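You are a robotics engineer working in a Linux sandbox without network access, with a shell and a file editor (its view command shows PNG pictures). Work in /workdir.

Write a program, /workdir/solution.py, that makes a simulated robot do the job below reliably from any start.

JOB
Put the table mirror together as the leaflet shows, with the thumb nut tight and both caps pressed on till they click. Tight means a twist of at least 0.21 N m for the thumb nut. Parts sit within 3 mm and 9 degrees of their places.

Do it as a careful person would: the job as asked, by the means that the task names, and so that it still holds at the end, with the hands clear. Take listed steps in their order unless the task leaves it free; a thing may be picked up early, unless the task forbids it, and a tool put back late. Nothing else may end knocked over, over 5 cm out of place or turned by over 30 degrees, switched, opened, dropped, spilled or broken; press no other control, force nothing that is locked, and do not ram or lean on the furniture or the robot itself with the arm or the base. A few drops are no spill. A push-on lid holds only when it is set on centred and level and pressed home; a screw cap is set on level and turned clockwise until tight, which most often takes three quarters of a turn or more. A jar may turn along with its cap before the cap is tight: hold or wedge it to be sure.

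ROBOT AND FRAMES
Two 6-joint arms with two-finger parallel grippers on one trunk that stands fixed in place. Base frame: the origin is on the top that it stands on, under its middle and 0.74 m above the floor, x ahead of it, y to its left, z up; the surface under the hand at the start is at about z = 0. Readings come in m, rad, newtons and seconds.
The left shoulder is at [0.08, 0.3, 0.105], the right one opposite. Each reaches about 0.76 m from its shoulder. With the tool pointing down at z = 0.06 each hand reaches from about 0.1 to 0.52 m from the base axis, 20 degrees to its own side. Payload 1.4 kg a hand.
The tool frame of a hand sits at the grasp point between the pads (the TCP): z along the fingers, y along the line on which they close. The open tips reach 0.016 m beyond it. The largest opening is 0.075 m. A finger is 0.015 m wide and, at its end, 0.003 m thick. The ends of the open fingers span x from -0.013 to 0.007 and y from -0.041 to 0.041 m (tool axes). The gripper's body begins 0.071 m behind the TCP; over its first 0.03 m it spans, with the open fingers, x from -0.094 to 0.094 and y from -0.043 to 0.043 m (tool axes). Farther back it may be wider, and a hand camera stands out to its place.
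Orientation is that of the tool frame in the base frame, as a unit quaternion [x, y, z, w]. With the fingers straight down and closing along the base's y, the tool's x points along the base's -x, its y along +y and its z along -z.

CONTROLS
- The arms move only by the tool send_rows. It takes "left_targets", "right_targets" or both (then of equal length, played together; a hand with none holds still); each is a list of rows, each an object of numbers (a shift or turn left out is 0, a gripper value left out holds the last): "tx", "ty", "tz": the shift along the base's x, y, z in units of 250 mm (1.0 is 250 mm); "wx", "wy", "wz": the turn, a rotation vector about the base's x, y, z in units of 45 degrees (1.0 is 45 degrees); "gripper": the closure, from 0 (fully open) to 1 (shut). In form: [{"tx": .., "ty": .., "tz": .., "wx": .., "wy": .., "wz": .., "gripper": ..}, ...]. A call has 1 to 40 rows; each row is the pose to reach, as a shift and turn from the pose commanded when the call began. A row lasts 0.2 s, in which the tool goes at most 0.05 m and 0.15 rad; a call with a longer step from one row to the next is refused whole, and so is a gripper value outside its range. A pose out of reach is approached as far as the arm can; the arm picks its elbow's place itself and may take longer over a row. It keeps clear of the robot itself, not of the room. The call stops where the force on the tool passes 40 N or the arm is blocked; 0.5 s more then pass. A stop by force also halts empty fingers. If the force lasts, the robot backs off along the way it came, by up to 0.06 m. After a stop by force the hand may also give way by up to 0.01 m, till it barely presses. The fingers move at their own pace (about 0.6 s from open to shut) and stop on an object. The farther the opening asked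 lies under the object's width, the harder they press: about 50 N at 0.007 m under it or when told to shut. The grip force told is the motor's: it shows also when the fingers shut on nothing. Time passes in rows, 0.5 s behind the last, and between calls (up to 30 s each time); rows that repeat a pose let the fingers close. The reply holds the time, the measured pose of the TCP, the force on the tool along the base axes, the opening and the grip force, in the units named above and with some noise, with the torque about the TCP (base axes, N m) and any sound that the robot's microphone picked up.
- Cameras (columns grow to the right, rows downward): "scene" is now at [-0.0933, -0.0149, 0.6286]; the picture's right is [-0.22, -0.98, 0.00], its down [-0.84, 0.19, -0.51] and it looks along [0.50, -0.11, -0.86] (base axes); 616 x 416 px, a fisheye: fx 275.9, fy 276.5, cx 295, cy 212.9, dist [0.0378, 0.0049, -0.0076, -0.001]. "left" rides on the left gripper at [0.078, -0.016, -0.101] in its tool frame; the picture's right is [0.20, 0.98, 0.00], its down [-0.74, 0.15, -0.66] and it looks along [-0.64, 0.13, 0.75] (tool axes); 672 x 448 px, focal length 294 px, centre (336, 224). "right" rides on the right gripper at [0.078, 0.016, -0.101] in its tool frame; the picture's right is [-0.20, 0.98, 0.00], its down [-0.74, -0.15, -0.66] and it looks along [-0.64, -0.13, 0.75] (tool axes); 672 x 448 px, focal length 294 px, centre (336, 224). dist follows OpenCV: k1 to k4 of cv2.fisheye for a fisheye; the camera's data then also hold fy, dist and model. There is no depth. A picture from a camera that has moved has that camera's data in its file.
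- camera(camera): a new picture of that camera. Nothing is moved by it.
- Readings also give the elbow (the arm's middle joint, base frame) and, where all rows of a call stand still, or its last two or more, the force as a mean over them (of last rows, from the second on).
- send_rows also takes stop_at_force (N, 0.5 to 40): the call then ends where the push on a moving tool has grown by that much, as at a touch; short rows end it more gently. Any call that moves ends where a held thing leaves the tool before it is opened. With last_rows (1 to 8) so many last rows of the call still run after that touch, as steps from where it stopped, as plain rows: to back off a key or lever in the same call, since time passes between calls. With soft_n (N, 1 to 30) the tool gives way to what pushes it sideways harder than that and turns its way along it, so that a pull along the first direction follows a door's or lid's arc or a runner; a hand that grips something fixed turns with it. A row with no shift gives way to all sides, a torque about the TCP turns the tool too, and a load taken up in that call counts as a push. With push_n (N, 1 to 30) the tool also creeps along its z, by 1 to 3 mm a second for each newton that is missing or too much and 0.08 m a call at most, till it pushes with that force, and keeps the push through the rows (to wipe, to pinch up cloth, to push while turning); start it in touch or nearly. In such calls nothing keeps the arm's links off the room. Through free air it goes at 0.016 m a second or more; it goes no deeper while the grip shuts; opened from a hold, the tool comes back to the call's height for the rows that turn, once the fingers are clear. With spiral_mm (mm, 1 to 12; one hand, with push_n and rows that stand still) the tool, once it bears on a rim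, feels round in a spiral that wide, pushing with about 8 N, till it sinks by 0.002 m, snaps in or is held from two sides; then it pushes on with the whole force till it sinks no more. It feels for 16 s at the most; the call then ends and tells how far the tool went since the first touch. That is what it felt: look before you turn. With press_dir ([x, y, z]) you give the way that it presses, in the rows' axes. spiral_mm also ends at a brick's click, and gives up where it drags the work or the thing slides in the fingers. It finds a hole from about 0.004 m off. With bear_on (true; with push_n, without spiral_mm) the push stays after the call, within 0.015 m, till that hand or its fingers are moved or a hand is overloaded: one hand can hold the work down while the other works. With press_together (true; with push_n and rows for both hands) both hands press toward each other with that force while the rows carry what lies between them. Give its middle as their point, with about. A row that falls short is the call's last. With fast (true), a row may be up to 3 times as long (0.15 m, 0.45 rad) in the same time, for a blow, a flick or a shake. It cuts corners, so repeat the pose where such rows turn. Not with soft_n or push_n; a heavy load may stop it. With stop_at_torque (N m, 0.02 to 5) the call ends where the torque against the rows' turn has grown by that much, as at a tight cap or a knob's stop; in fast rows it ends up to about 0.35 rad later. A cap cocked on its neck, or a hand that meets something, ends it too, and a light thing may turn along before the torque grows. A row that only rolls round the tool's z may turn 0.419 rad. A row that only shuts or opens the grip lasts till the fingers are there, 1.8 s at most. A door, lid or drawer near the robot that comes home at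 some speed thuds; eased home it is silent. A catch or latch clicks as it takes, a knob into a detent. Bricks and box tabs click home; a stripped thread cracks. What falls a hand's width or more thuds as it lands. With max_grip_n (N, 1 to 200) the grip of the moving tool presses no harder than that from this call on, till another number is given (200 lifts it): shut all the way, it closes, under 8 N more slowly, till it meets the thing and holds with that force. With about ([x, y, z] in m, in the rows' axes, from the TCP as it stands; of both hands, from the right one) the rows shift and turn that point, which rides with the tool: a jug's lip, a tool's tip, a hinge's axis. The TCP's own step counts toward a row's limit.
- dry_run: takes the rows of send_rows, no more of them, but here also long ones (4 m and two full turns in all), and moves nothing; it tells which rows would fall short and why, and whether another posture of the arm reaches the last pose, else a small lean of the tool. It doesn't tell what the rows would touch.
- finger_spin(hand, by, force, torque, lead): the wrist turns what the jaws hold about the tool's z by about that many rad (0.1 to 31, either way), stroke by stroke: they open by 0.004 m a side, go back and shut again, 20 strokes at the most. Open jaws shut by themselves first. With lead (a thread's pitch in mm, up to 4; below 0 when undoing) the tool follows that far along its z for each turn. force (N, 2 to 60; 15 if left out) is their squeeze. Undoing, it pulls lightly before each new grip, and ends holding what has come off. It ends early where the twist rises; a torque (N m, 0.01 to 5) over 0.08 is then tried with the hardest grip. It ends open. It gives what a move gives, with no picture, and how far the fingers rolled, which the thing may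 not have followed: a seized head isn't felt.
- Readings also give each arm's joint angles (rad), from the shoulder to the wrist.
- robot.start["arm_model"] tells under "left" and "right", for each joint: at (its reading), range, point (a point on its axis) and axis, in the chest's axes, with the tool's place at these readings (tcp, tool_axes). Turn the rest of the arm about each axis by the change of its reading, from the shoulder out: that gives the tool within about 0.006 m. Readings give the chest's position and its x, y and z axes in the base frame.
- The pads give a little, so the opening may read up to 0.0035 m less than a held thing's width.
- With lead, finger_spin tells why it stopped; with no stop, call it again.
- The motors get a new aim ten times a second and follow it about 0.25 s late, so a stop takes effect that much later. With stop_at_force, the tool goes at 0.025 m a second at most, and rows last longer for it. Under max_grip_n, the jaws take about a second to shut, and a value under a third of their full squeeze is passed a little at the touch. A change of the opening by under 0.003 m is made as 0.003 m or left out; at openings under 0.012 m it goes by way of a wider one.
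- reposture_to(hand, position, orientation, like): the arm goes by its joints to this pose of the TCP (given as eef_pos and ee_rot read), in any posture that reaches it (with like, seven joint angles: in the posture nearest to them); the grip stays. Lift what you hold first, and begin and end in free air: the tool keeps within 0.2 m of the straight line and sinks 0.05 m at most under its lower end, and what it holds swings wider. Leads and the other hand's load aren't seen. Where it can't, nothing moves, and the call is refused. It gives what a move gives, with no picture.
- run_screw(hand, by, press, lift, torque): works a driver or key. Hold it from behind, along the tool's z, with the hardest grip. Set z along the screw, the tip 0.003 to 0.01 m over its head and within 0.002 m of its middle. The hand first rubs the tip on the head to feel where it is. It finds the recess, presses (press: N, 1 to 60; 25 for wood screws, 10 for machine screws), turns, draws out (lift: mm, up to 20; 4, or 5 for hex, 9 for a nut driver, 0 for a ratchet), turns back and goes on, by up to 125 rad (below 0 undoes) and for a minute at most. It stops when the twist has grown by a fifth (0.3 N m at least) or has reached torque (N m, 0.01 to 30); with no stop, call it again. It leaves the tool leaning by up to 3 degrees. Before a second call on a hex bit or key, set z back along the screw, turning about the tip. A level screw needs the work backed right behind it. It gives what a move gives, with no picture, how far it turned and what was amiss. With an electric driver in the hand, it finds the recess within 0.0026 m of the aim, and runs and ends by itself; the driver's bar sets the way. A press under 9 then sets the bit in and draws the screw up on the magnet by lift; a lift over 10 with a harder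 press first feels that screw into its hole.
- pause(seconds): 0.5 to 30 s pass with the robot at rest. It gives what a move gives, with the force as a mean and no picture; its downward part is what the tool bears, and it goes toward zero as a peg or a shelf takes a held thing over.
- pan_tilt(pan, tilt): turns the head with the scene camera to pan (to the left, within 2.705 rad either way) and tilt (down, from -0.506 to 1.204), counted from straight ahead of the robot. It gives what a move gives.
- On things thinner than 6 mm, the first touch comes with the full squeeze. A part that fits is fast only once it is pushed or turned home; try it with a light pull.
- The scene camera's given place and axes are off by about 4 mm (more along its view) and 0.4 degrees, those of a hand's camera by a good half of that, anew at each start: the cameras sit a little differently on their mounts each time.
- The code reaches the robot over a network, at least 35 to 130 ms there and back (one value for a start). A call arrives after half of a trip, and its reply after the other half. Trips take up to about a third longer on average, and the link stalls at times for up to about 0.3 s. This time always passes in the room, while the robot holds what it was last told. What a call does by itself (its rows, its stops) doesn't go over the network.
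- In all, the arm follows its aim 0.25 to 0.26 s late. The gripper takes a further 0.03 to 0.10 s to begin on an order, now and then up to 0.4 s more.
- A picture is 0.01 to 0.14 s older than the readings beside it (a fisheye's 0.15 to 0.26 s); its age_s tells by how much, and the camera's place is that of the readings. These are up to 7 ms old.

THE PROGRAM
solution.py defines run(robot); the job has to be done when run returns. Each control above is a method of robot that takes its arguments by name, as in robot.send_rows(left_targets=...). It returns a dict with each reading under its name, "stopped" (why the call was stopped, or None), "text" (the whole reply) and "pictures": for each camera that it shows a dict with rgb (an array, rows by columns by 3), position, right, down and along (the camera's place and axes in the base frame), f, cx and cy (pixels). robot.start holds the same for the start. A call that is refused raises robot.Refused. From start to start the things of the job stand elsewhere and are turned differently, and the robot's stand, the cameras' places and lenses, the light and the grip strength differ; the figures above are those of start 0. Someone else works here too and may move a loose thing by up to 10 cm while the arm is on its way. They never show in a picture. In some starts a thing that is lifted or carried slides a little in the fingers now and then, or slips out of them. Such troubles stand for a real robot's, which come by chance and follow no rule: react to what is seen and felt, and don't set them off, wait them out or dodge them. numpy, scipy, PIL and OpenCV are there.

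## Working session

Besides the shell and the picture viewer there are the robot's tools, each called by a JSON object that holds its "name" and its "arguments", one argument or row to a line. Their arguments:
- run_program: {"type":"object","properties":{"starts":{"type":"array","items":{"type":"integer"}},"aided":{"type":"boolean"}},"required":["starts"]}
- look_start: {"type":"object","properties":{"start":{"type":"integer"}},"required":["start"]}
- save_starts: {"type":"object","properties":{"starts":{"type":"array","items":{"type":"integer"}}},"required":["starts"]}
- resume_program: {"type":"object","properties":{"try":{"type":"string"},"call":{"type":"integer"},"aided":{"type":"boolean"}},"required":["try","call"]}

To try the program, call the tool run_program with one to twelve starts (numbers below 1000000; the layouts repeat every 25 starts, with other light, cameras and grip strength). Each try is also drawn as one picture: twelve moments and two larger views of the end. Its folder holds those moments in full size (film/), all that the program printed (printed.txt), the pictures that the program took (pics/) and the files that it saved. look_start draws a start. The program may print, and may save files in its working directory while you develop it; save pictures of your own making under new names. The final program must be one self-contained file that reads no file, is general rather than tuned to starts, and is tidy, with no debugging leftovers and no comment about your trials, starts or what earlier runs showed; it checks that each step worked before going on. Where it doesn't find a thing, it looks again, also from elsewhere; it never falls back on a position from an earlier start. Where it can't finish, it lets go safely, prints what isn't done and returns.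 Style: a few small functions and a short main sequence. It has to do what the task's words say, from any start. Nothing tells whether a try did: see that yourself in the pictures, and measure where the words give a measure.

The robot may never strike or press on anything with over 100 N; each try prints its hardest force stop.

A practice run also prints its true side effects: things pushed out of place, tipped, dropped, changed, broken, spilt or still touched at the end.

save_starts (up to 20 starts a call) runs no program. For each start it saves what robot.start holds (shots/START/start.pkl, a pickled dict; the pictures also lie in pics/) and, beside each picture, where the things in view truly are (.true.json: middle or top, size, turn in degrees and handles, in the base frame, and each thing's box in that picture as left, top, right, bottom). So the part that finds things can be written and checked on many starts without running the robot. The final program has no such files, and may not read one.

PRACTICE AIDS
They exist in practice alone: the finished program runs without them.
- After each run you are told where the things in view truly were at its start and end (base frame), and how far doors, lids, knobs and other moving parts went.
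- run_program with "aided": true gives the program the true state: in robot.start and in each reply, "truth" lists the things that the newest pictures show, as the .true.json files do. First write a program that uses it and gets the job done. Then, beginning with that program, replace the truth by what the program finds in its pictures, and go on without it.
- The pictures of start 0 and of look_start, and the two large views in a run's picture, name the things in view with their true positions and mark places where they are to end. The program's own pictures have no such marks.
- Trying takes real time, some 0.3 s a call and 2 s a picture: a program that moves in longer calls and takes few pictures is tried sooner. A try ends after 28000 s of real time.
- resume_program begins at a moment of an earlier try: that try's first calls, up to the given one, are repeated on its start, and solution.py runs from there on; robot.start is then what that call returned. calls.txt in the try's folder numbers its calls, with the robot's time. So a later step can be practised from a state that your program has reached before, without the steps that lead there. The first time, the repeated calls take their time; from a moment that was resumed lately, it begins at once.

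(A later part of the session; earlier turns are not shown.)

```bash
cd /workdir && cat src/e_vision.py src/f_hand.py
```

```text
# ---------------------------------------------------------------- pictures

# Warmth is log(red / blue) less that of the table: none of a class, full from, full up to, none again.
WARMTH = {"orange": (0.4, 0.8, 9, 10), "wood": (0.3, 0.6, 1.1, 1.5), "cream": (0.06, 0.2, 0.5, 0.7),
          "paper": (0.16, 0.26, 1.5, 2), "grey": (0.02, 0.1, 0.3, 0.45), "metal": (-0.2, -0.1, 0.25, 0.4),
          "table": (-0.25, -0.15, 0.08, 0.18)}
COMPASS = ring(1, 0)[:, :2]
BALL = np.vstack([ring(np.cos(angle), np.sin(angle)) for angle in np.linspace(-1.2, 1.2, 5)])


def blocked(solids, pose, points, margin):
    """Which of the camera's sight lines to these points pass through one of the solids."""
    back = inv(pose)
    eye, points, hit = back[:3, 3], carry(back, points), np.zeros(len(points), bool)
    rays = (points - eye) / norm(points - eye, axis=1)[:, None]
    for planes, corners in solids:
        middle = corners.mean(0)
        near = ~hit & (norm(np.cross(rays, middle - eye), axis=1) < norm(corners - middle, axis=1).max() + 2 * MM)
        if near.any():
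            a = planes[:, :3] @ eye + planes[:, 3] - margin
            b = points[near] @ planes[:, :3].T + planes[:, 3] - margin
            crossing = a / np.where(a == b, 1e-12, a - b)
            enter = np.where((a > 0) & (b <= 0), crossing, 0).max(1)
            leave = np.where((a <= 0) & (b > 0), crossing, 1).min(1)
            hit[near] = (enter < leave) & ~((a > 0) & (b > 0)).any(1)
    return hit


def read(image, pixels):
    """The image's values at these places."""
    flat = pixels.reshape(-1, 2).astype(np.float32)
    grid = np.pad(flat, ((0, 1024 - len(flat) % 1024), (0, 0))).reshape(-1, 1024, 2)
    values = cv2.remap(image, grid, None, cv2.INTER_LINEAR, borderMode=cv2.BORDER_REPLICATE)
    return values.reshape((-1,) + image.shape[2:])[:len(flat)].reshape(pixels.shape[:-1] + image.shape[2:])


class View:
    """One picture. Points and poses are given in its camera's frame."""

    def __init__(self, camera, picture):
        self.camera, self.dist = camera, picture.get("dist")
        self.rgb = picture["rgb"].astype(np.float32)
        self.focal = np.array([picture["f"], picture.get("fy", picture["f"])])
        self.centre = np.array([picture["cx"], picture["cy"]]) - 0.5
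        self.smooth = cv2.GaussianBlur(self.rgb, (0, 0), 0.7)
        self.warmth = np.log((self.smooth[..., 0] + 4) / (self.smooth[..., 2] + 4))
        self.things, self.balls, self.slopes = {}, np.zeros((0, 4)), {}

    def project(self, points):
        radius = norm(points[..., :2], axis=-1, keepdims=True) + 1e-9
        angle = np.minimum(np.arctan2(radius, points[..., 2:]), 1.45)
        bent = np.tan(angle) if self.dist is None else angle * np.polyval([*self.dist[::-1], 1], angle ** 2)
        return points[..., :2] / radius * bent * self.focal + self.centre

    def inside(self, pixels):
        return ((pixels > 3) & (pixels < np.array(self.rgb.shape[1::-1]) - 4)).all(-1)

    def likeness(self, colour):
        return np.interp(self.warmth, WARMTH[colour], [0, 1, 1, 0]).astype(np.float32)

    def slope(self, pixels, normals, blur):
        """Strength of the colour change across and along edges with these normals."""
        if blur not in self.slopes:
            image = cv2.GaussianBlur(self.rgb, (0, 0), blur)
            self.slopes[blur] = [cv2.Sobel(image, cv2.CV_32F, k, 1 - k) / 8 for k in (1, 0)]
        gx, gy = (read(image, pixels) for image in self.slopes[blur])
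        nx, ny = normals[..., :1], normals[..., 1:]
        return norm(gx * nx + gy * ny, axis=-1), norm(gx * ny - gy * nx, axis=-1)

    def visible(self, points, name=None, pose=None):
        """Which points show, with the named thing at this pose and all else where it is believed."""
        shows = self.inside(self.project(points)) & (points[:, 2] > 0.03)
        length = norm(points, axis=1)[:, None]
        along = np.clip(points / length @ self.balls[:, :3].T, 0, length)
        shows &= (norm(self.balls[:, :3], axis=1) ** 2 - along * (2 * points / length @ self.balls[:, :3].T - along)
                  > self.balls[:, 3] ** 2).all(1)
        for other, place in self.things.items():
            if other != name and shows.any():
                shows[shows] = ~blocked(shape_of(other).solids, place, points[shows], 0.3 * MM)
        if name is not None and shows.any():
            shows[shows] = ~blocked(shape_of(name).solids, pose, points[shows], -0.2 * MM)
        return shows

    def cover(self):
        """Where the robot and the known things fill the picture."""
        cover = np.pad(np.zeros_like(self.warmth)[1:-1, 1:-1], 1, constant_values=1)
        hulls = [carry(pose, corners) for name, pose in self.things.items() for _, corners in shape_of(name).solids]
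        hulls = [(hull[::len(hull) // 12 + 1, None] + hull).reshape(-1, 3) / 2 if len(hull) < 20 else hull for hull in hulls]
        for points in hulls + [ball[:3] + ball[3] * BALL for ball in self.balls]:
            if points[:, 2].max() > 0.02:
                cv2.fillConvexPoly(cover, cv2.convexHull(np.int32(self.project(points[points[:, 2] > 0.02]).round())), 1)
        return cover

    def rater(self, name):
        """Gives a function that tells how much the picture looks like a thing at a pose, shifted in many ways."""
        shape, cover = shape_of(name), self.cover()
        like = self.likeness({"grey": "metal"}.get(shape.colour, shape.colour))
        inner = like * (1 - cover) + 0.3 * cover
        outer = np.maximum(self.likeness("table"), 0.8 * (1 - like))
        paint = shape.paint[np.random.default_rng(0).integers(len(shape.paint), size=60)]

        def rate(pose, shifts):
            rating, live = np.zeros(len(shifts)), np.arange(len(shifts))
            for count in (3, 10, 60):
                pixels = self.project(shifts[live, None] + carry(pose, paint[:count]))
                filled = read(inner, pixels).mean(1)
                live, pixels, filled = (values[filled > 0.4] for values in (live, pixels, filled))
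            colour = np.median(read(self.smooth, pixels), axis=1)[:, None, None]
            pixels = self.project(shifts[live, None] + carry(pose, shape.hull))
            gap = np.maximum(2.5, shape.grain * self.focal[0] / norm(shifts[live] + pose[:3, 3], axis=1))
            rim = np.take_along_axis(pixels, np.argmax(pixels @ COMPASS.T, 1)[..., None], 1) + COMPASS * gap[:, None, None]
            sides = np.roll(rim, -1, 1) - rim
            rim, length = rim[:, :, None] + sides[:, :, None] * [[0.15], [0.5], [0.85]], norm(sides, axis=-1)
            contrast = np.clip(abs(np.log((colour + 8) / (read(self.smooth, rim) + 8))).max(-1) / 0.12, 0, 1)
            apart = np.where(read(cover, rim) > 0.5, 0.6, read(outer, rim) * contrast).mean(-1)
            rating[live] = filled * ((apart * length).sum(1) / length.sum(1)) ** 2
            return rating

        return rate

    def outline(self, name, pose):
        """Points on a thing's visible edges, their normals in the picture, and which are its painted rim."""
        shape = shape_of(name)
        facing = np.einsum("eij,ej->ei", shape.faces, inv(pose)[:3, 3] - shape.edges[:, 0])
        ends = self.project(carry(pose, shape.edges))
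        length = np.minimum(norm(ends[:, 1] - ends[:, 0], axis=1), 400) * (facing.prod(1) <= 0)
        total = np.cumsum(length)
        marks = np.arange(0.5, total[-1], max(1.5, total[-1] / 1000))
        edge = np.searchsorted(total, marks)
        run = shape.edges[edge, 1] - shape.edges[edge, 0]
        points = shape.edges[edge, 1] - run * ((total[edge] - marks) / length[edge])[:, None]
        shows = np.flatnonzero(self.visible(carry(pose, points), name, pose))
        shows = shows[::len(shows) // 300 + 1]
        edge, run, points = edge[shows], run[shows], points[shows]
        seen = carry(pose, points)
        aside = np.cross(seen, run @ pose[:3, :3].T)
        aside *= (norm(seen, axis=1) / norm(aside, axis=1) / self.focal[0])[:, None]
        left, right = (blocked(shape.solids, pose, 3 * (seen + k * aside), 0) for k in (-1, 1))
        ahead = self.project(carry(pose, points + 1e-3 * run)) - self.project(seen)
        normals = ahead[:, ::-1] * [1, -1] / norm(ahead, axis=1)[:, None]
        outward = np.sum(normals * (self.project(seen + aside) - self.project(seen)), 1) * (0.5 - right)
        return points, normals * np.where(outward < 0, -1, 1)[:, None], ~(left & right) & shape.painted[edge]

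    def motion(self, points, pose):
        """Pixels of a thing's points, and how they move with a small motion of the thing."""
        pixels = self.project(carry(pose, points))
        nudged = self.project(carry(pose @ frame(np.eye(6, 3) * 1e-6, np.eye(6, 3, -3) * 1e-6), points))
        return pixels, np.moveaxis(nudged - pixels, 0, -1) * 1e6

    def align(self, name, pose, doubt):
        """A rough pose by trying many within the doubt; also how many pixels it may still be off."""
        points, normals, rim = self.outline(name, pose)
        if rim.sum() < 12:
            return pose, 2
        few = slice(None, None, len(points) // 80 + 1)
        (pixels, motion), normals, rim = self.motion(points[few], pose), normals[few], rim[few]
        root, colour = np.linalg.cholesky(doubt), shape_of(name).colour
        reach = np.median(norm(motion @ root, axis=(1, 2)))
        draws, best = np.random.default_rng(0).normal(size=(900, 6)) * 1.3, np.zeros(6)
        draws[0], share = 0, 1
        while reach * share > 1.5:
            blur = min(4, round(reach * share / 6 + 0.8))
            tries = best + share * draws
            moved = pixels + np.moveaxis(motion @ root @ tries.T, -1, 0)
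            across, along = self.slope(moved, normals, blur)
            score = np.clip((across - along) * blur / 8, 0, 1)
            if colour:
                like = self.likeness(colour)
                score += rim * (read(like, moved - normals * (blur + 1)) - read(like, moved + normals * (blur + 1)) / 2)
            best, share = tries[np.argmax(score.mean(1) - 0.004 * (tries ** 2).sum(1))], share * 0.4
        return pose @ frame(*np.split(root @ best, 2)), min(2 + reach / 2, 5)

    def nearest_edges(self, pixels, normals, reach):
        """Offsets to the likeliest edges along the normals, and how clear these are."""
        steps = np.arange(-reach - 0.5, reach + 0.51, 0.5)
        across, along = self.slope(pixels[:, None] + steps[:, None] * normals[:, None], normals[:, None], 0.6)
        across = cv2.GaussianBlur(across, (3, 1), 0, borderType=cv2.BORDER_REPLICATE)
        before, here, after = across[:, :-2], across[:, 1:-1], across[:, 2:]
        peak = (here > before) & (here >= after) & (here > 2.5) & (along[:, 1:-1] < 0.6 * here)
        best = np.arange(len(pixels)), np.argmax(peak * np.sqrt(here) * np.exp(-1.4 * (steps[1:-1] / reach) ** 2), 1)
        finer = 0.25 * (before - after) / np.minimum(before - 2 * here + after, -1e-6)
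        return steps[1:-1][best[1]] + finer[best] * peak[best], (peak * np.minimum(here / 8, 1))[best]

    def fit(self, name, believed, doubt, start):
        """Fits a thing's edges. Gives the share of its rim that was found, its pose and the information."""
        pose, first = self.align(name, start, doubt)
        for reach in (first, first, 3, 2.5, 2, 2)[2 * (first < 3):]:
            points, normals, rim = self.outline(name, pose)
            if rim.sum() < 12:
                return None
            pixels, motion = self.motion(points, pose)
            offset, clear = self.nearest_edges(pixels, normals, reach)
            sigma = np.hypot(0.3, 0.15 * MM * self.focal[0] / norm(carry(pose, points.mean(0)[None])))
            weight = clear / (1 + (offset / (0.25 * reach)) ** 2) / sigma ** 2 / (1 + len(points) / 20)
            rows = np.c_[np.einsum("ni,nij->nj", normals, motion), rim, offset]
            sums = rows.T @ (rows * weight[:, None])
            sums -= np.outer(sums[6], sums[6]) / (sums[6, 6] + 0.25 ** -2)  # blur may swell or shrink the rim
            information, stiffness = sums[:6, :6], inv(doubt)
            step = np.linalg.solve(information + stiffness, sums[:6, 7] - stiffness @ unframe(inv(believed) @ pose))
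            pose = pose @ frame(step[:3], step[3:])
        found = (clear > 0) * np.clip(2 - 1.6 * abs(offset - rows[:, :6] @ step), 0, 1)
        return found[rim].mean(), pose, information, rim.sum()


def between(stops, count):
    """Evenly spaced points from each stop to the next."""
    return np.vstack([np.linspace(a, b, count) for a, b in zip(stops, stops[1:])])


# Balls (middle and radius) that cover the gripper behind its fingers, and the mast of the head.
PALM = np.array([(x, y, -85, 17) for x in (-80, -55, -30, -5) for y in (-48, -24, 0, 24, 48)]
                + [(-44, 0, -115, 36), (-44, 0, -145, 36), (15, 0, -112, 20), (45, 0, -116, 20)]) * MM
MAST = np.linspace((0, 0, 0, 0.035), (-0.08, 0, 0.4, 0.03), 12)
FINGER_POINTS = np.vstack([between(np.r_[loop, loop[:1]], 2 + int(np.ptp(loop[:, 0]) / 12))
                           for loop in between(FINGER_LOOPS, 3).reshape(-1, 4, 3)[1::2]]) * MM
PLAY = spread(0.4, 0.08)
REACH = np.array([0.4, 0.4, 0.35, 0.25, 0.2, 0.12])  # about how far a turn of each joint moves the hand


class Arm(Linkage):
    """One arm with its gripper. q are its readings; angles are what the joints truly have."""

    def __init__(self, start, side, belief):
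        super().__init__(start, side)
        self.side, self.belief, self.held = side, belief, None
        self.q, self.opening = self.inverse(self.start_tool), start[side + "_grip_width"]
        self.heading, self.slack, self.pressed = np.zeros(6), np.zeros(6), np.zeros(6)
        picture = start["pictures"][side]
        self.mount = inv(self.start_tool) @ camera_pose(picture)
        belief.arms[side] = self
        belief.define(side + " base", frame(), spread(0, 0))
        belief.loosen(side + " base", spread(3, [0.7, 1.2, 0.7]), frame(self.pivots[0]))
        belief.define(side + " offset", np.zeros(6), np.full(6, 0.025))
        belief.define(side + " sag", np.array([0, 0.9, 2, 4, 6, 1]) * 1e-3, np.array([0.1, 1, 1, 3, 3, 1]) * 1e-3)
        belief.define(side + " slack", -np.array([2.5, 0.8, 0.5, 0.5, 1, 1]) * 1e-3, np.r_[1.5, [0.7] * 5] * 1e-3)
        belief.define(side, frame(), PLAY, side + " base")
        belief.define(side + " camera", self.mount, spread(2, 0.3), side)
        belief.define("hand " + side, frame(), spread(0.15, 0.1), side)

    def terms(self, q):
        return (self.side + " offset", 1), (self.side + " sag", self.gravity(q)), (self.side + " slack", self.slack)

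    def bend(self, q):
        """True joint angles less the readings."""
        return sum(self.belief.value[term] * factor for term, factor in self.terms(q))

    def angles(self):
        return self.q + self.bend(self.q)

    def tool_at(self, angles):
        return self.belief.value[self.side + " base"] @ self.forward(angles) @ self.belief.value[self.side]

    def solve(self, tool):
        return self.inverse(inv(self.belief.value[self.side + " base"]) @ tool @ inv(self.belief.value[self.side]))

    def room_to_move(self, angles):
        return self.leeway(angles - self.bend(self.q))

    def moved(self, q):
        """Takes in new readings."""
        change, self.q = q - self.q, q
        self.slack = np.clip(self.slack + change / np.maximum(-self.belief.value[self.side + " slack"], 1e-3), -1, 1)
        self.belief.fade(self.side, np.exp(-min(norm(change), 0.01) * 8 - norm(change) * 3), PLAY)

    def balls(self, angles):
        """Middles and radii of balls over base and upper arm (8), forearm (8), palm and camera."""
        joints = carry(self.links(angles), self.pivots[:, None])[..., 0, :]
        share = np.eye(6)
        links = np.r_[share[:1], between(share[1:4], 7), share[4:5]] @ joints
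        hand = np.r_[PALM, np.c_[carry(self.mount, square(9, 9, -12) * MM), [14 * MM] * 4]]
        middles = np.concatenate([links, carry(self.tool_at(angles), hand[:, :3])], -2)
        return middles, np.r_[[0.05] * 8, [0.042] * 8, hand[:, 3]]
```

```bash
cd /workdir && cat src/g_world.py src/h_plan.py src/i_skills.py
```

```text
# ---------------------------------------------------------------- seeing

class World:
    """The robot with all that it knows of the room."""

    def __init__(self, robot):
        self.robot, self.belief, self.parts, self.tints = robot, Belief(), [], {}
        self.arms = {side: Arm(robot.start, side, self.belief) for side in SIDES}
        self.belief.define("head", frame(), spread(0, 0))
        self.belief.define("scene camera", frame(), spread([4, 4, 6], 0.5), "head")

    def view(self, camera, picture):
        """Makes a picture ready for measuring, with all that may hide a thing in it."""
        belief, view = self.belief, View(camera + " camera", picture)
        told = camera_pose(picture)
        if camera == "scene" and norm(unframe(inv(told) @ belief.value["head"])) > 2e-3:
            belief.define("head", told, spread(1, 0.15))
        self.arrange(view)
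        if camera not in self.tints:
            table = np.mgrid[0.1:0.55:0.01, -0.35:0.35:0.01, 0:1].reshape(3, -1).T
            table = carry(inv(belief.pose(view.camera)), table)
            self.tints[camera] = np.percentile(read(view.warmth, view.project(table[view.visible(table)])), 30)
        view.warmth -= self.tints[camera]
        return view

    def arrange(self, view):
        back = inv(self.belief.pose(view.camera))
        view.things, view.balls = {name: back @ self.belief.pose(name) for name in self.parts}, MAST.copy()
        view.balls[:, :3] = carry(back, MAST[:, :3])
        for side, arm in self.arms.items():
            tool = self.belief.pose(side)
            view.things["palm " + side] = back @ tool
            for k, flip in enumerate((np.eye(4), np.diag([1.0, -1, 1, 1]))):
                view.things[f"finger {side} {k}"] = back @ tool @ flip @ frame(Y * arm.opening / 2)
            middles, radii = arm.balls(arm.angles())
            count = 14 if view.camera.startswith(side) else None
            view.balls = np.r_[view.balls, np.c_[carry(back, middles), radii][:count]]

    def measure(self, view, name):
        """Fits one thing. Gives whether it was found, or None where too little of it should show."""
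        believed, doubt = self.belief.relate(view.camera, name)[0], self.belief.doubt(view.camera, name)
        swing = np.sqrt(doubt[5, 5])
        fits = [view.fit(name, believed, doubt, believed @ spin(k * swing))
                for k in ((0, -1, 1) if swing > 6 * DEG else (0,))]
        fits = [fit for fit in fits if fit]
        if not fits:
            return None
        share, pose, information, count = max(fits, key=lambda fit: fit[0])
        self.last = share, count, pose, believed
        if share > 0.62 + 3 / count:
            self.belief.settle(view.camera, name, pose, information)
            self.arrange(view)
            return True
        return False if count > 25 else None


    def poses(self, *without):
        return {name: self.belief.pose(name) for name in self.parts if name not in without}


    def look(self, camera):
        """Takes a picture and measures the parts in it. Gives for each whether it is where believed."""
        view = self.last_view = self.view(camera, self.robot.camera(camera=camera)["pictures"][camera])
        distance = {name: norm(view.things[name][:3, 3]) for name in self.parts}
        names = [name for name in self.parts if camera == "scene" or distance[name] < 0.4 and name != "leaflet"]
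        names.sort(key=lambda name: -len(shape_of(name).paint) / distance[name] ** 2)
        return {name: self.measure(view, name) for name in names}

    # ------------------------------------------------------------ moving

    def take(self, reply):
        """Takes in the readings of a reply."""
        for side, arm in self.arms.items():
            tool = arm.forward(np.array(reply[side + "_joint angles"])[arm.used])
            tool[:3, 3] = reply[side + "_eef_pos"]
            arm.moved(arm.inverse(tool))
            arm.opening = reply[side + "_grip_width"]
        return reply

    def follow(self, arm, path, opening=None, press=False, **options):
        """Leads an arm through true joint angles, aiming ahead of each joint by its friction."""
        anchor = arm.angles() + arm.pressed
        path, headings = np.r_[[anchor], path], [arm.heading]
        for angles in path[1:]:
            turned = (abs(angles - anchor) > 5e-4) | ((angles - anchor) * headings[-1] > 0)
            headings.append(np.where(turned, np.sign(angles - anchor), headings[-1]))
            anchor = np.where(turned, angles, anchor)
        slack = self.belief.value[arm.side + " slack"]
        aims = path - arm.bend(path) + slack * (arm.slack - headings) + arm.friction(path) * headings
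        aims = arm.forward(np.clip(aims, arm.limits[:, 0] + 0.004, arm.limits[:, 1] - 0.004))
        poses = [aims[0]]
        for aim in aims[1:]:
            poses += list(line(poses[-1], aim, 0.045))
        poses += poses[-1:] * 2
        for first in range(0, len(poses) - 1, 40):
            origin, rows = poses[first], []
            for pose in poses[first + 1:first + 41]:
                row = np.r_[(pose - origin)[:3, 3] / 0.25, unframe(pose @ inv(origin))[3:] / (45 * DEG)]
                rows.append(dict(zip(("tx", "ty", "tz", "wx", "wy", "wz"), row.tolist())))
            if opening is not None:
                rows[0]["gripper"] = float(np.clip(1 - opening / OPEN, 0, 1))
            reply = self.take(self.robot.send_rows(**{arm.side + "_targets": rows}, **options))
            if reply["stopped"]:
                break
        far = abs(np.diff(path, axis=0)).sum(0) > 0.02
        if not (press or arm.pressed.any() or reply["stopped"]) and abs(path - path[0]).max() < 0.2:
            overshoot = (arm.angles() - path[-1]) * headings[-1] * (headings[-1] * arm.heading < 0)
            arm.drag *= 1 - np.clip(0.2 * overshoot / arm.friction(path[-1]), -0.2, 0.2)
        arm.heading, arm.slack = headings[-1], np.where(far, headings[-1], arm.slack)
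        arm.pressed = (path[-1] - arm.angles()) * press
        if reply["stopped"]:
            arm.heading, arm.pressed = np.zeros(6), np.zeros(6)
        return reply

    def glide(self, arm, goal, pace=0.015, **options):
        """Moves the tool straight to a true pose."""
        path = arm.solve(line(arm.tool_at(arm.angles() + arm.pressed), goal, pace))
        if arm.room_to_move(path).min() < 0.01:
            raise Trouble(f"the {arm.side} arm is at the end of its reach")
        return self.follow(arm, path, **options)

    def grip(self, arm, opening, **options):
        row = {"gripper": float(np.clip(1 - opening / OPEN, 0, 1))}
        return self.take(self.robot.send_rows(**{arm.side + "_targets": [row] * 3}, **options))

    def travel(self, arm, goal, opening=None):
        """Takes an arm round all obstacles to these joint angles."""
        load = arm.held and carry(self.belief.relate(arm.side, arm.held)[0], shape_of(arm.held).points[::12])
        widths = {arm.opening, opening or arm.opening}
        stops = [arm.angles()] + Room(self, self.poses(arm.held)).route(arm, goal, list(widths), load)
        path = []
        for a, b in zip(stops, stops[1:]):
            path += list(np.linspace(a, b, int(norm((b - a) * REACH) / 0.03) + 2)[1:]) + [b]
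        reply = self.follow(arm, path, opening)
        if arm.held:
            self.belief.loosen(arm.held, spread([1.5, 0.1, 1.5], [0.3, 3, 0.3]), inv(self.belief.value[arm.held]))
            self.belief.loosen(arm.held, spread([0, 0, 4], 0))
        return reply


# ---------------------------------------------------------------- planning

class Room:
    """Height map of what stands on the table, grown cell by cell so that balls can be looked up."""

    CELL, CORNER, SIZE = 2.5 * MM, np.array([-0.35, -0.8]), (540, 640)

    def __init__(self, world, poses):
        self.arms = world.arms
        heights = world.walls.copy()
        for name, pose in poses.items():
            points = carry(pose, shape_of(name).points)
            np.maximum.at(heights, self.cells(points), (points[:, 2] / MM).astype(np.int16))
        maps, kernels = [heights], [cv2.getStructuringElement(k, (3, 3)) for k in (cv2.MORPH_CROSS, cv2.MORPH_RECT)]
        for k in range(28):
            maps.append(cv2.dilate(maps[-1], kernels[k % 2]))
        self.maps = np.array(maps)

    @classmethod
    def cells(cls, points):
        cells = np.clip(np.round((points[..., :2] - cls.CORNER) / cls.CELL), 0, np.array(cls.SIZE) - 1).astype(int)
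        return cells[..., 0], cells[..., 1]

    @classmethod
    def walls(cls, leaflet, places):
        """Bars the space behind the leaflet, and all that is not near a place where work is done."""
        inside = np.ones(cls.SIZE, np.uint8)
        cv2.fillConvexPoly(inside, cv2.convexHull(np.int32(np.c_[cls.cells(places)[::-1]])), 0)
        barred = cv2.distanceTransform(inside, cv2.DIST_L2, 5) * cls.CELL > 0.12
        grid = np.moveaxis(np.indices(cls.SIZE), 0, -1) * cls.CELL + cls.CORNER
        return (barred | ((grid - leaflet[:2, 3]) @ leaflet[:2, 1] > 0.1)).astype(np.int16) * 1000

    def above(self, points, radii):
        """Height of balls over what is under or beside them."""
        growth = np.clip(np.ceil(radii / self.CELL - 0.01), 0, len(self.maps) - 1).astype(int)
        return points[..., 2] - self.maps[(growth, *self.cells(points))] * MM

    def free(self, arm, angles, margin, opening, load=None, other=None):
        """Which postures keep this margin to the room, and are clear of the robot itself."""
        margin = np.reshape(margin, (-1, 1))
        points = [(FINGER_POINTS + Y * width / 2) * [1, sign, 1] for width in np.ravel(opening) for sign in (-1, 1)]
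        points = carry(arm.tool_at(angles), np.vstack(points + ([] if load is None else [load])))
        middles, radii = arm.balls(angles)
        free = (self.above(points, margin) > margin - 2 * MM).all(1)
        free &= (self.above(middles[:, 4:], radii[4:] + margin) > radii[4:] + margin).all(1)
        partner = self.arms[SIDES[arm.side == "left"]]
        fixed = np.r_[np.column_stack(partner.balls(partner.angles() if other is None else other)), MAST]
        middles, radii = np.hstack([middles, points[:, ::12]]), np.r_[radii, np.full(len(points[0, ::12]), 0.005)]
        gaps = cdist(middles.reshape(-1, 3), fixed[:, :3]) - fixed[:, 3]
        free &= (gaps.min(1).reshape(len(angles), -1) > radii + 0.012 + margin).all(1)
        own = norm(middles[:, 16:, None] - middles[:, None, :6], axis=-1).min(2) - radii[0] - radii[16:]
        return free & (own > 0.004).all(1) & (arm.room_to_move(angles) > 0.035)

    def route(self, arm, goal, opening, load):
        """Joint waypoints from the arm's posture to the goal."""
        ends = np.array([arm.angles(), goal])
        tips = arm.tool_at(ends)[:, :3, 3]

        def free(angles):
            away = cdist(arm.tool_at(angles)[:, :3, 3], tips).min(1)
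            return self.free(arm, angles, np.clip(0.3 * away, 2 * MM, 14 * MM), opening, load) | (away < 8 * MM)

        def joined(a, b):
            return free(np.linspace(a, b, int(norm((b - a) * REACH) / 0.008) + 3)[1:-1]).all()

        rng = np.random.default_rng(0)
        if joined(*ends):
            return [goal]
        for width in (0.15, 0.3, 0.5, 0.8):
            nodes = ends[0] + np.diff(ends, axis=0) * rng.uniform(-0.2, 1.2, (700, 1)).clip(0, 1)
            nodes += rng.normal(size=nodes.shape) * width * rng.uniform(0.2, 1, (700, 1))
            nodes = np.r_[ends, nodes[free(nodes)][:150]]
            costs, sound = cdist(nodes * REACH, nodes * REACH) ** 1.2 + 0.02, set()
            costs[0, 1] = costs[1, 0] = 0
            for _ in range(120):
                before, path = dijkstra(costs, indices=1, return_predecessors=True)[1], [0]
                while before[path[-1]] >= 0:
                    path.append(before[path[-1]])
                legs = [leg for leg in zip(path, path[1:]) if leg not in sound]
                for a, b in legs:
                    if joined(nodes[a], nodes[b]):
                        sound.add((a, b))
                    else:
                        costs[a, b] = costs[b, a] = 0
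                if len(path) > 1 and sound.issuperset(legs):
                    return list(nodes[path[1:]])
        raise Trouble(f"no free way for the {arm.side} arm")


def grasps(name, height, yaws, pitches, x=0, back=0):
    """Tool poses in a part's frame, by style and by the part's symmetry; x and height are the pads'."""
    turns = spin(np.arange(shape_of(name).symmetry) * 2 * np.pi / shape_of(name).symmetry)
    return [turns @ frame(np.array([x, 0, height]) * MM, Z * yaw * DEG) @ spin(np.pi - pitch * DEG, Y)
            @ frame(-Z * (8 + back) * MM) for yaw in yaws for pitch in pitches]


GRASPS = {name: np.array(styles) for name, styles in {
    "foot": grasps("foot", 50, range(0, 180, 20), (0, 20, 35)),
    "column": grasps("column", 33, [15], (0, 15, 30, 45)),
    "crossbar": grasps("crossbar", 9.5, [0], (0, 12, 24, 36, -15, -30))
    + grasps("crossbar", 18, range(0, 360, 90), (0, 20, 40), x=80),
    "nut": grasps("nut", 11, [15], (0, 20, 35, 45)),
    "post": grasps("post", 42, [0, 90], (0, 15, 25, 35, 45, -20, -35)),
    "mirror": grasps("mirror", 0, [0], (0, 15, 25, 35, 45, -20, -35), back=8)
    + grasps("mirror", 0, [0], (25, 40, 55, -30), back=35),
    "cap": grasps("cap", 10, [0], (15, 22, 30, 38, 45, -20, -32)),
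}.items()}
FIT_STYLES = {"crossbar": 6, "nut": 1}  # their other grasps only serve to bring them nearer
WIDTH = {"foot": 10, "column": 25.5, "crossbar": 23, "nut": 29, "post": 16, "mirror": 12.6, "cap": 22.8}
# The steps in the leaflet's order: the part's seat on the foot (x, z), and how far it travels into it.
SEATS = {"column": (0, 16, 71), "crossbar": (0, 66, 21), "nut": (0, 75.7, 11.3),
         "post 1": (80, 75.7, 22), "post 2": (-80, 75.7, 22), "mirror": (0, 160.7, 22),
         "cap 1": (80, 170, 8), "cap 2": (-80, 170, 8)}
LIFT = {"post": 28, "mirror": 22}
HOVER = 10 * MM
EXITS = np.array([(0, 0, -1), (0.6, 0, -0.8), (1, 0, -0.2), (-0.6, 0, -0.8)])


def kind(name):
    return name.split()[0]


def seat_of(step):
    return frame(np.array([SEATS[step][0], 0, SEATS[step][1]]) * MM)


def gape(name):
    """How far the fingers open beside a part."""
    return (WIDTH[kind(name)] + 20) * MM


def effort(arm, tools, lift, room=None, name=None, other=None):
    """How awkward it is to hold the tool at these poses and straight above; infinite where it can't be."""
    low, high = arm.solve(tools), arm.solve(frame(Z * lift) @ tools)
    leeway = np.minimum(arm.room_to_move(low), arm.room_to_move(high))
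    cost = np.where(leeway > 0.07, 0.06 / np.clip(leeway - 0.04, 0.01, 0.4), np.inf)
    cost += 1.5 * norm(tools[..., :2, 3] - arm.pivots[0, :2], axis=-1) + 0.3 * (1 + tools[..., 2, 2])
    cost += 0.3 * (tools[..., 2, 0] > 0.1)
    fine = np.isfinite(cost)
    if room and fine.any():
        openings = WIDTH[kind(name)] * MM, gape(name)
        cost[fine] += np.where(room.free(arm, low[fine], 0, openings, other=other)
                               & room.free(arm, high[fine], 0, openings[0], other=other), 0, np.inf)
    return cost


def efforts(world, name, poses, lift, room=None):
    """Effort of holding a part at these poses, by arm and style of grasp."""
    tools = poses[..., None, None, :, :] @ GRASPS[kind(name)]
    return np.stack([effort(arm, tools, lift, room, name, PARK).min(-1) for arm in world.arms.values()], -2)


def seat_efforts(world, step, seats, room=None):
    cost = efforts(world, step, seats, SEATS[step][2] * MM + HOVER, room)
    cost[..., FIT_STYLES.get(step, 99):] = np.inf
    return cost


def pick_efforts(world, name, poses, room):
    return efforts(world, name, poses, LIFT.get(kind(name), 12) * MM, room)


def least(costs):
    return costs.min((-1, -2))


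def spots(world, name, poses):
    """Poses on the table, on a grid, in which a part would stand clear of these others."""
    turns = np.arange(0, 360 / shape_of(name).symmetry, 15 if name == "foot" else 30) * DEG
    places = frame(np.mgrid[0.1:0.5:0.025, -0.35:0.36:0.025, 0:1].reshape(3, -1, 1).transpose(1, 2, 0), Z * turns[:, None])
    places, room = places.reshape(-1, 4, 4), Room(world, poses)
    points = carry(places, shape_of(name).points[::12])
    bases = np.array([arm.pivots[0, :2] for arm in world.arms.values()] + [(0, 0)])
    apart = cdist(points[..., :2].reshape(-1, 2), bases).reshape(len(places), -1, 3).min(1) > (0.11, 0.11, 0.06)
    return places[apart.all(1) & (room.above(points * [1, 1, 0], np.array(0.012)) >= 0).all(1)]


def choose_site(world):
    """Where the foot should stand so that every step is within easy reach."""
    poses = world.poses()
    foot = poses.pop("foot")
    sites = np.r_[[foot], spots(world, "foot", poses)]
    picks = {name: pick_efforts(world, name, pose, Room(world, world.poses(name)))
             for name, pose in world.poses().items() if kind(name) in GRASPS}

    def step_cost(step, sites, room=None):
        seat = seat_efforts(world, step, sites @ seat_of(step), room)
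        direct = np.min([least(seat + pick) for name, pick in picks.items() if kind(name) == kind(step)], 0)
        return direct if kind(step) in LIFT else np.minimum(direct, least(seat) + 2.5)

    costs = np.zeros(len(sites))
    for step in reversed(SEATS):
        live = np.isfinite(costs)
        costs[live] += step_cost(step, sites[live]) if live.any() else 0
    costs[0] -= 2
    ranked = []
    for k in np.argsort(costs)[:min(np.isfinite(costs).sum(), 60)]:
        cost, scene = 0, dict(poses)
        if k:
            cost = 0.5 + least(picks["foot"] + pick_efforts(world, "foot", sites[k], Room(world, scene)))
        scene["foot"] = sites[k]
        for step in SEATS:
            if np.isfinite(cost):
                del scene[step]
                cost += step_cost(step, sites[k], Room(world, scene))
                scene[step] = sites[k] @ seat_of(step)
        ranked += [(cost, k)] * bool(np.isfinite(cost))
        if len(ranked) == 4:
            break
    if not ranked:
        raise Trouble("no place on the table suits all steps")
    return sites[min(ranked)[1]]


PARK = np.array([0, -0.6, 1.75, 1.45, np.pi / 2, 0])


# ---------------------------------------------------------------- handling

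def doorway(world, arm, tool, name):
    """A pose from which the open hand can go straight to a grasp, and to which it can withdraw."""
    room = Room(world, world.poses(name))
    whole = Room(world, world.poses())
    for margin, depth in itertools.product((0.012, 0.006, 0.002), (0.04, 0.055, 0.07, 0.085, 0.1)):
        for way in np.r_[EXITS, [tool[2, :3]]]:
            path = arm.solve(line(tool, tool @ frame(way * depth), 0.008))
            if (arm.room_to_move(path).min() > 0.06 and room.free(arm, path, 2 * MM, gape(name)).all()
                    and whole.free(arm, path, 2 * MM, gape(name)).all()
                    and whole.free(arm, path[-1:], margin, [0, gape(name), OPEN]).all()):
                return tool @ frame(way * depth)
    return tool @ frame(-Z * 0.03)


def best_tool(world, arm, name, style, pose, lift, room):
    tools = pose @ GRASPS[kind(name)][style]
    return tools[np.argmin(effort(arm, tools, lift, room, name))]


def pick(world, arm, name, style, again=2):
    belief = world.belief
    lift = LIFT.get(kind(name), 12) * MM

    def grasp():
        return best_tool(world, arm, name, style, belief.pose(name), lift, Room(world, world.poses(name)))

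    door = doorway(world, arm, grasp(), name)
    world.travel(arm, arm.solve(door), OPEN)
    if world.look(arm.side)[name] is False and again:
        world.travel(arm, PARK)
        world.look("scene")
        relocate(world, name)
        return pick(world, arm, name, style, again - 1)
    tool = grasp()
    door = doorway(world, arm, tool, name)
    if norm(unframe(inv(door) @ belief.pose(arm.side)) * [1, 1, 1, 0.05, 0.05, 0.05]) > 0.004:
        world.travel(arm, arm.solve(door), OPEN)
        world.look(arm.side)
    hold = inv(belief.pose(name)) @ grasp()
    world.grip(arm, gape(name))
    world.glide(arm, frame(Z * 0.001) @ belief.pose(name) @ hold)
    for _ in range(4):
        world.look(arm.side)
        error = unframe(inv(belief.pose(arm.side)) @ belief.pose(name) @ hold)
        log('pick err', error)
        if norm(error[:3]) < 0.9 * MM and norm(error[3:]) < 1.5 * DEG:
            break
        world.glide(arm, belief.pose(name) @ hold)
    world.grip(arm, 0)
    log('width', arm.opening)
    belief.attach(name, arm.side)
    arm.held = name
    belief.loosen(name, spread([0.5, 2, 0.5], [3, 1, 3]), hold)
    belief.insist(name, arm.side, hold @ frame(*np.split(unframe(inv(hold) @ inv(belief.value[name])) * [1, 0, 1, 0, 1, 0], 2)), spread([9, 0.2, 9], [0.5, 9, 0.5]))
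    world.look(arm.side)
    log('in hand', unframe(belief.value[name] @ hold))
    world.glide(arm, frame(Z * lift) @ belief.pose(arm.side), pace=0.008)
    belief.loosen(name, spread([0.5, 0.1, 0.5], [0.3, 1.5, 0.3]), hold)
    world.look(arm.side)
    log('in hand', unframe(belief.value[name] @ hold))
```

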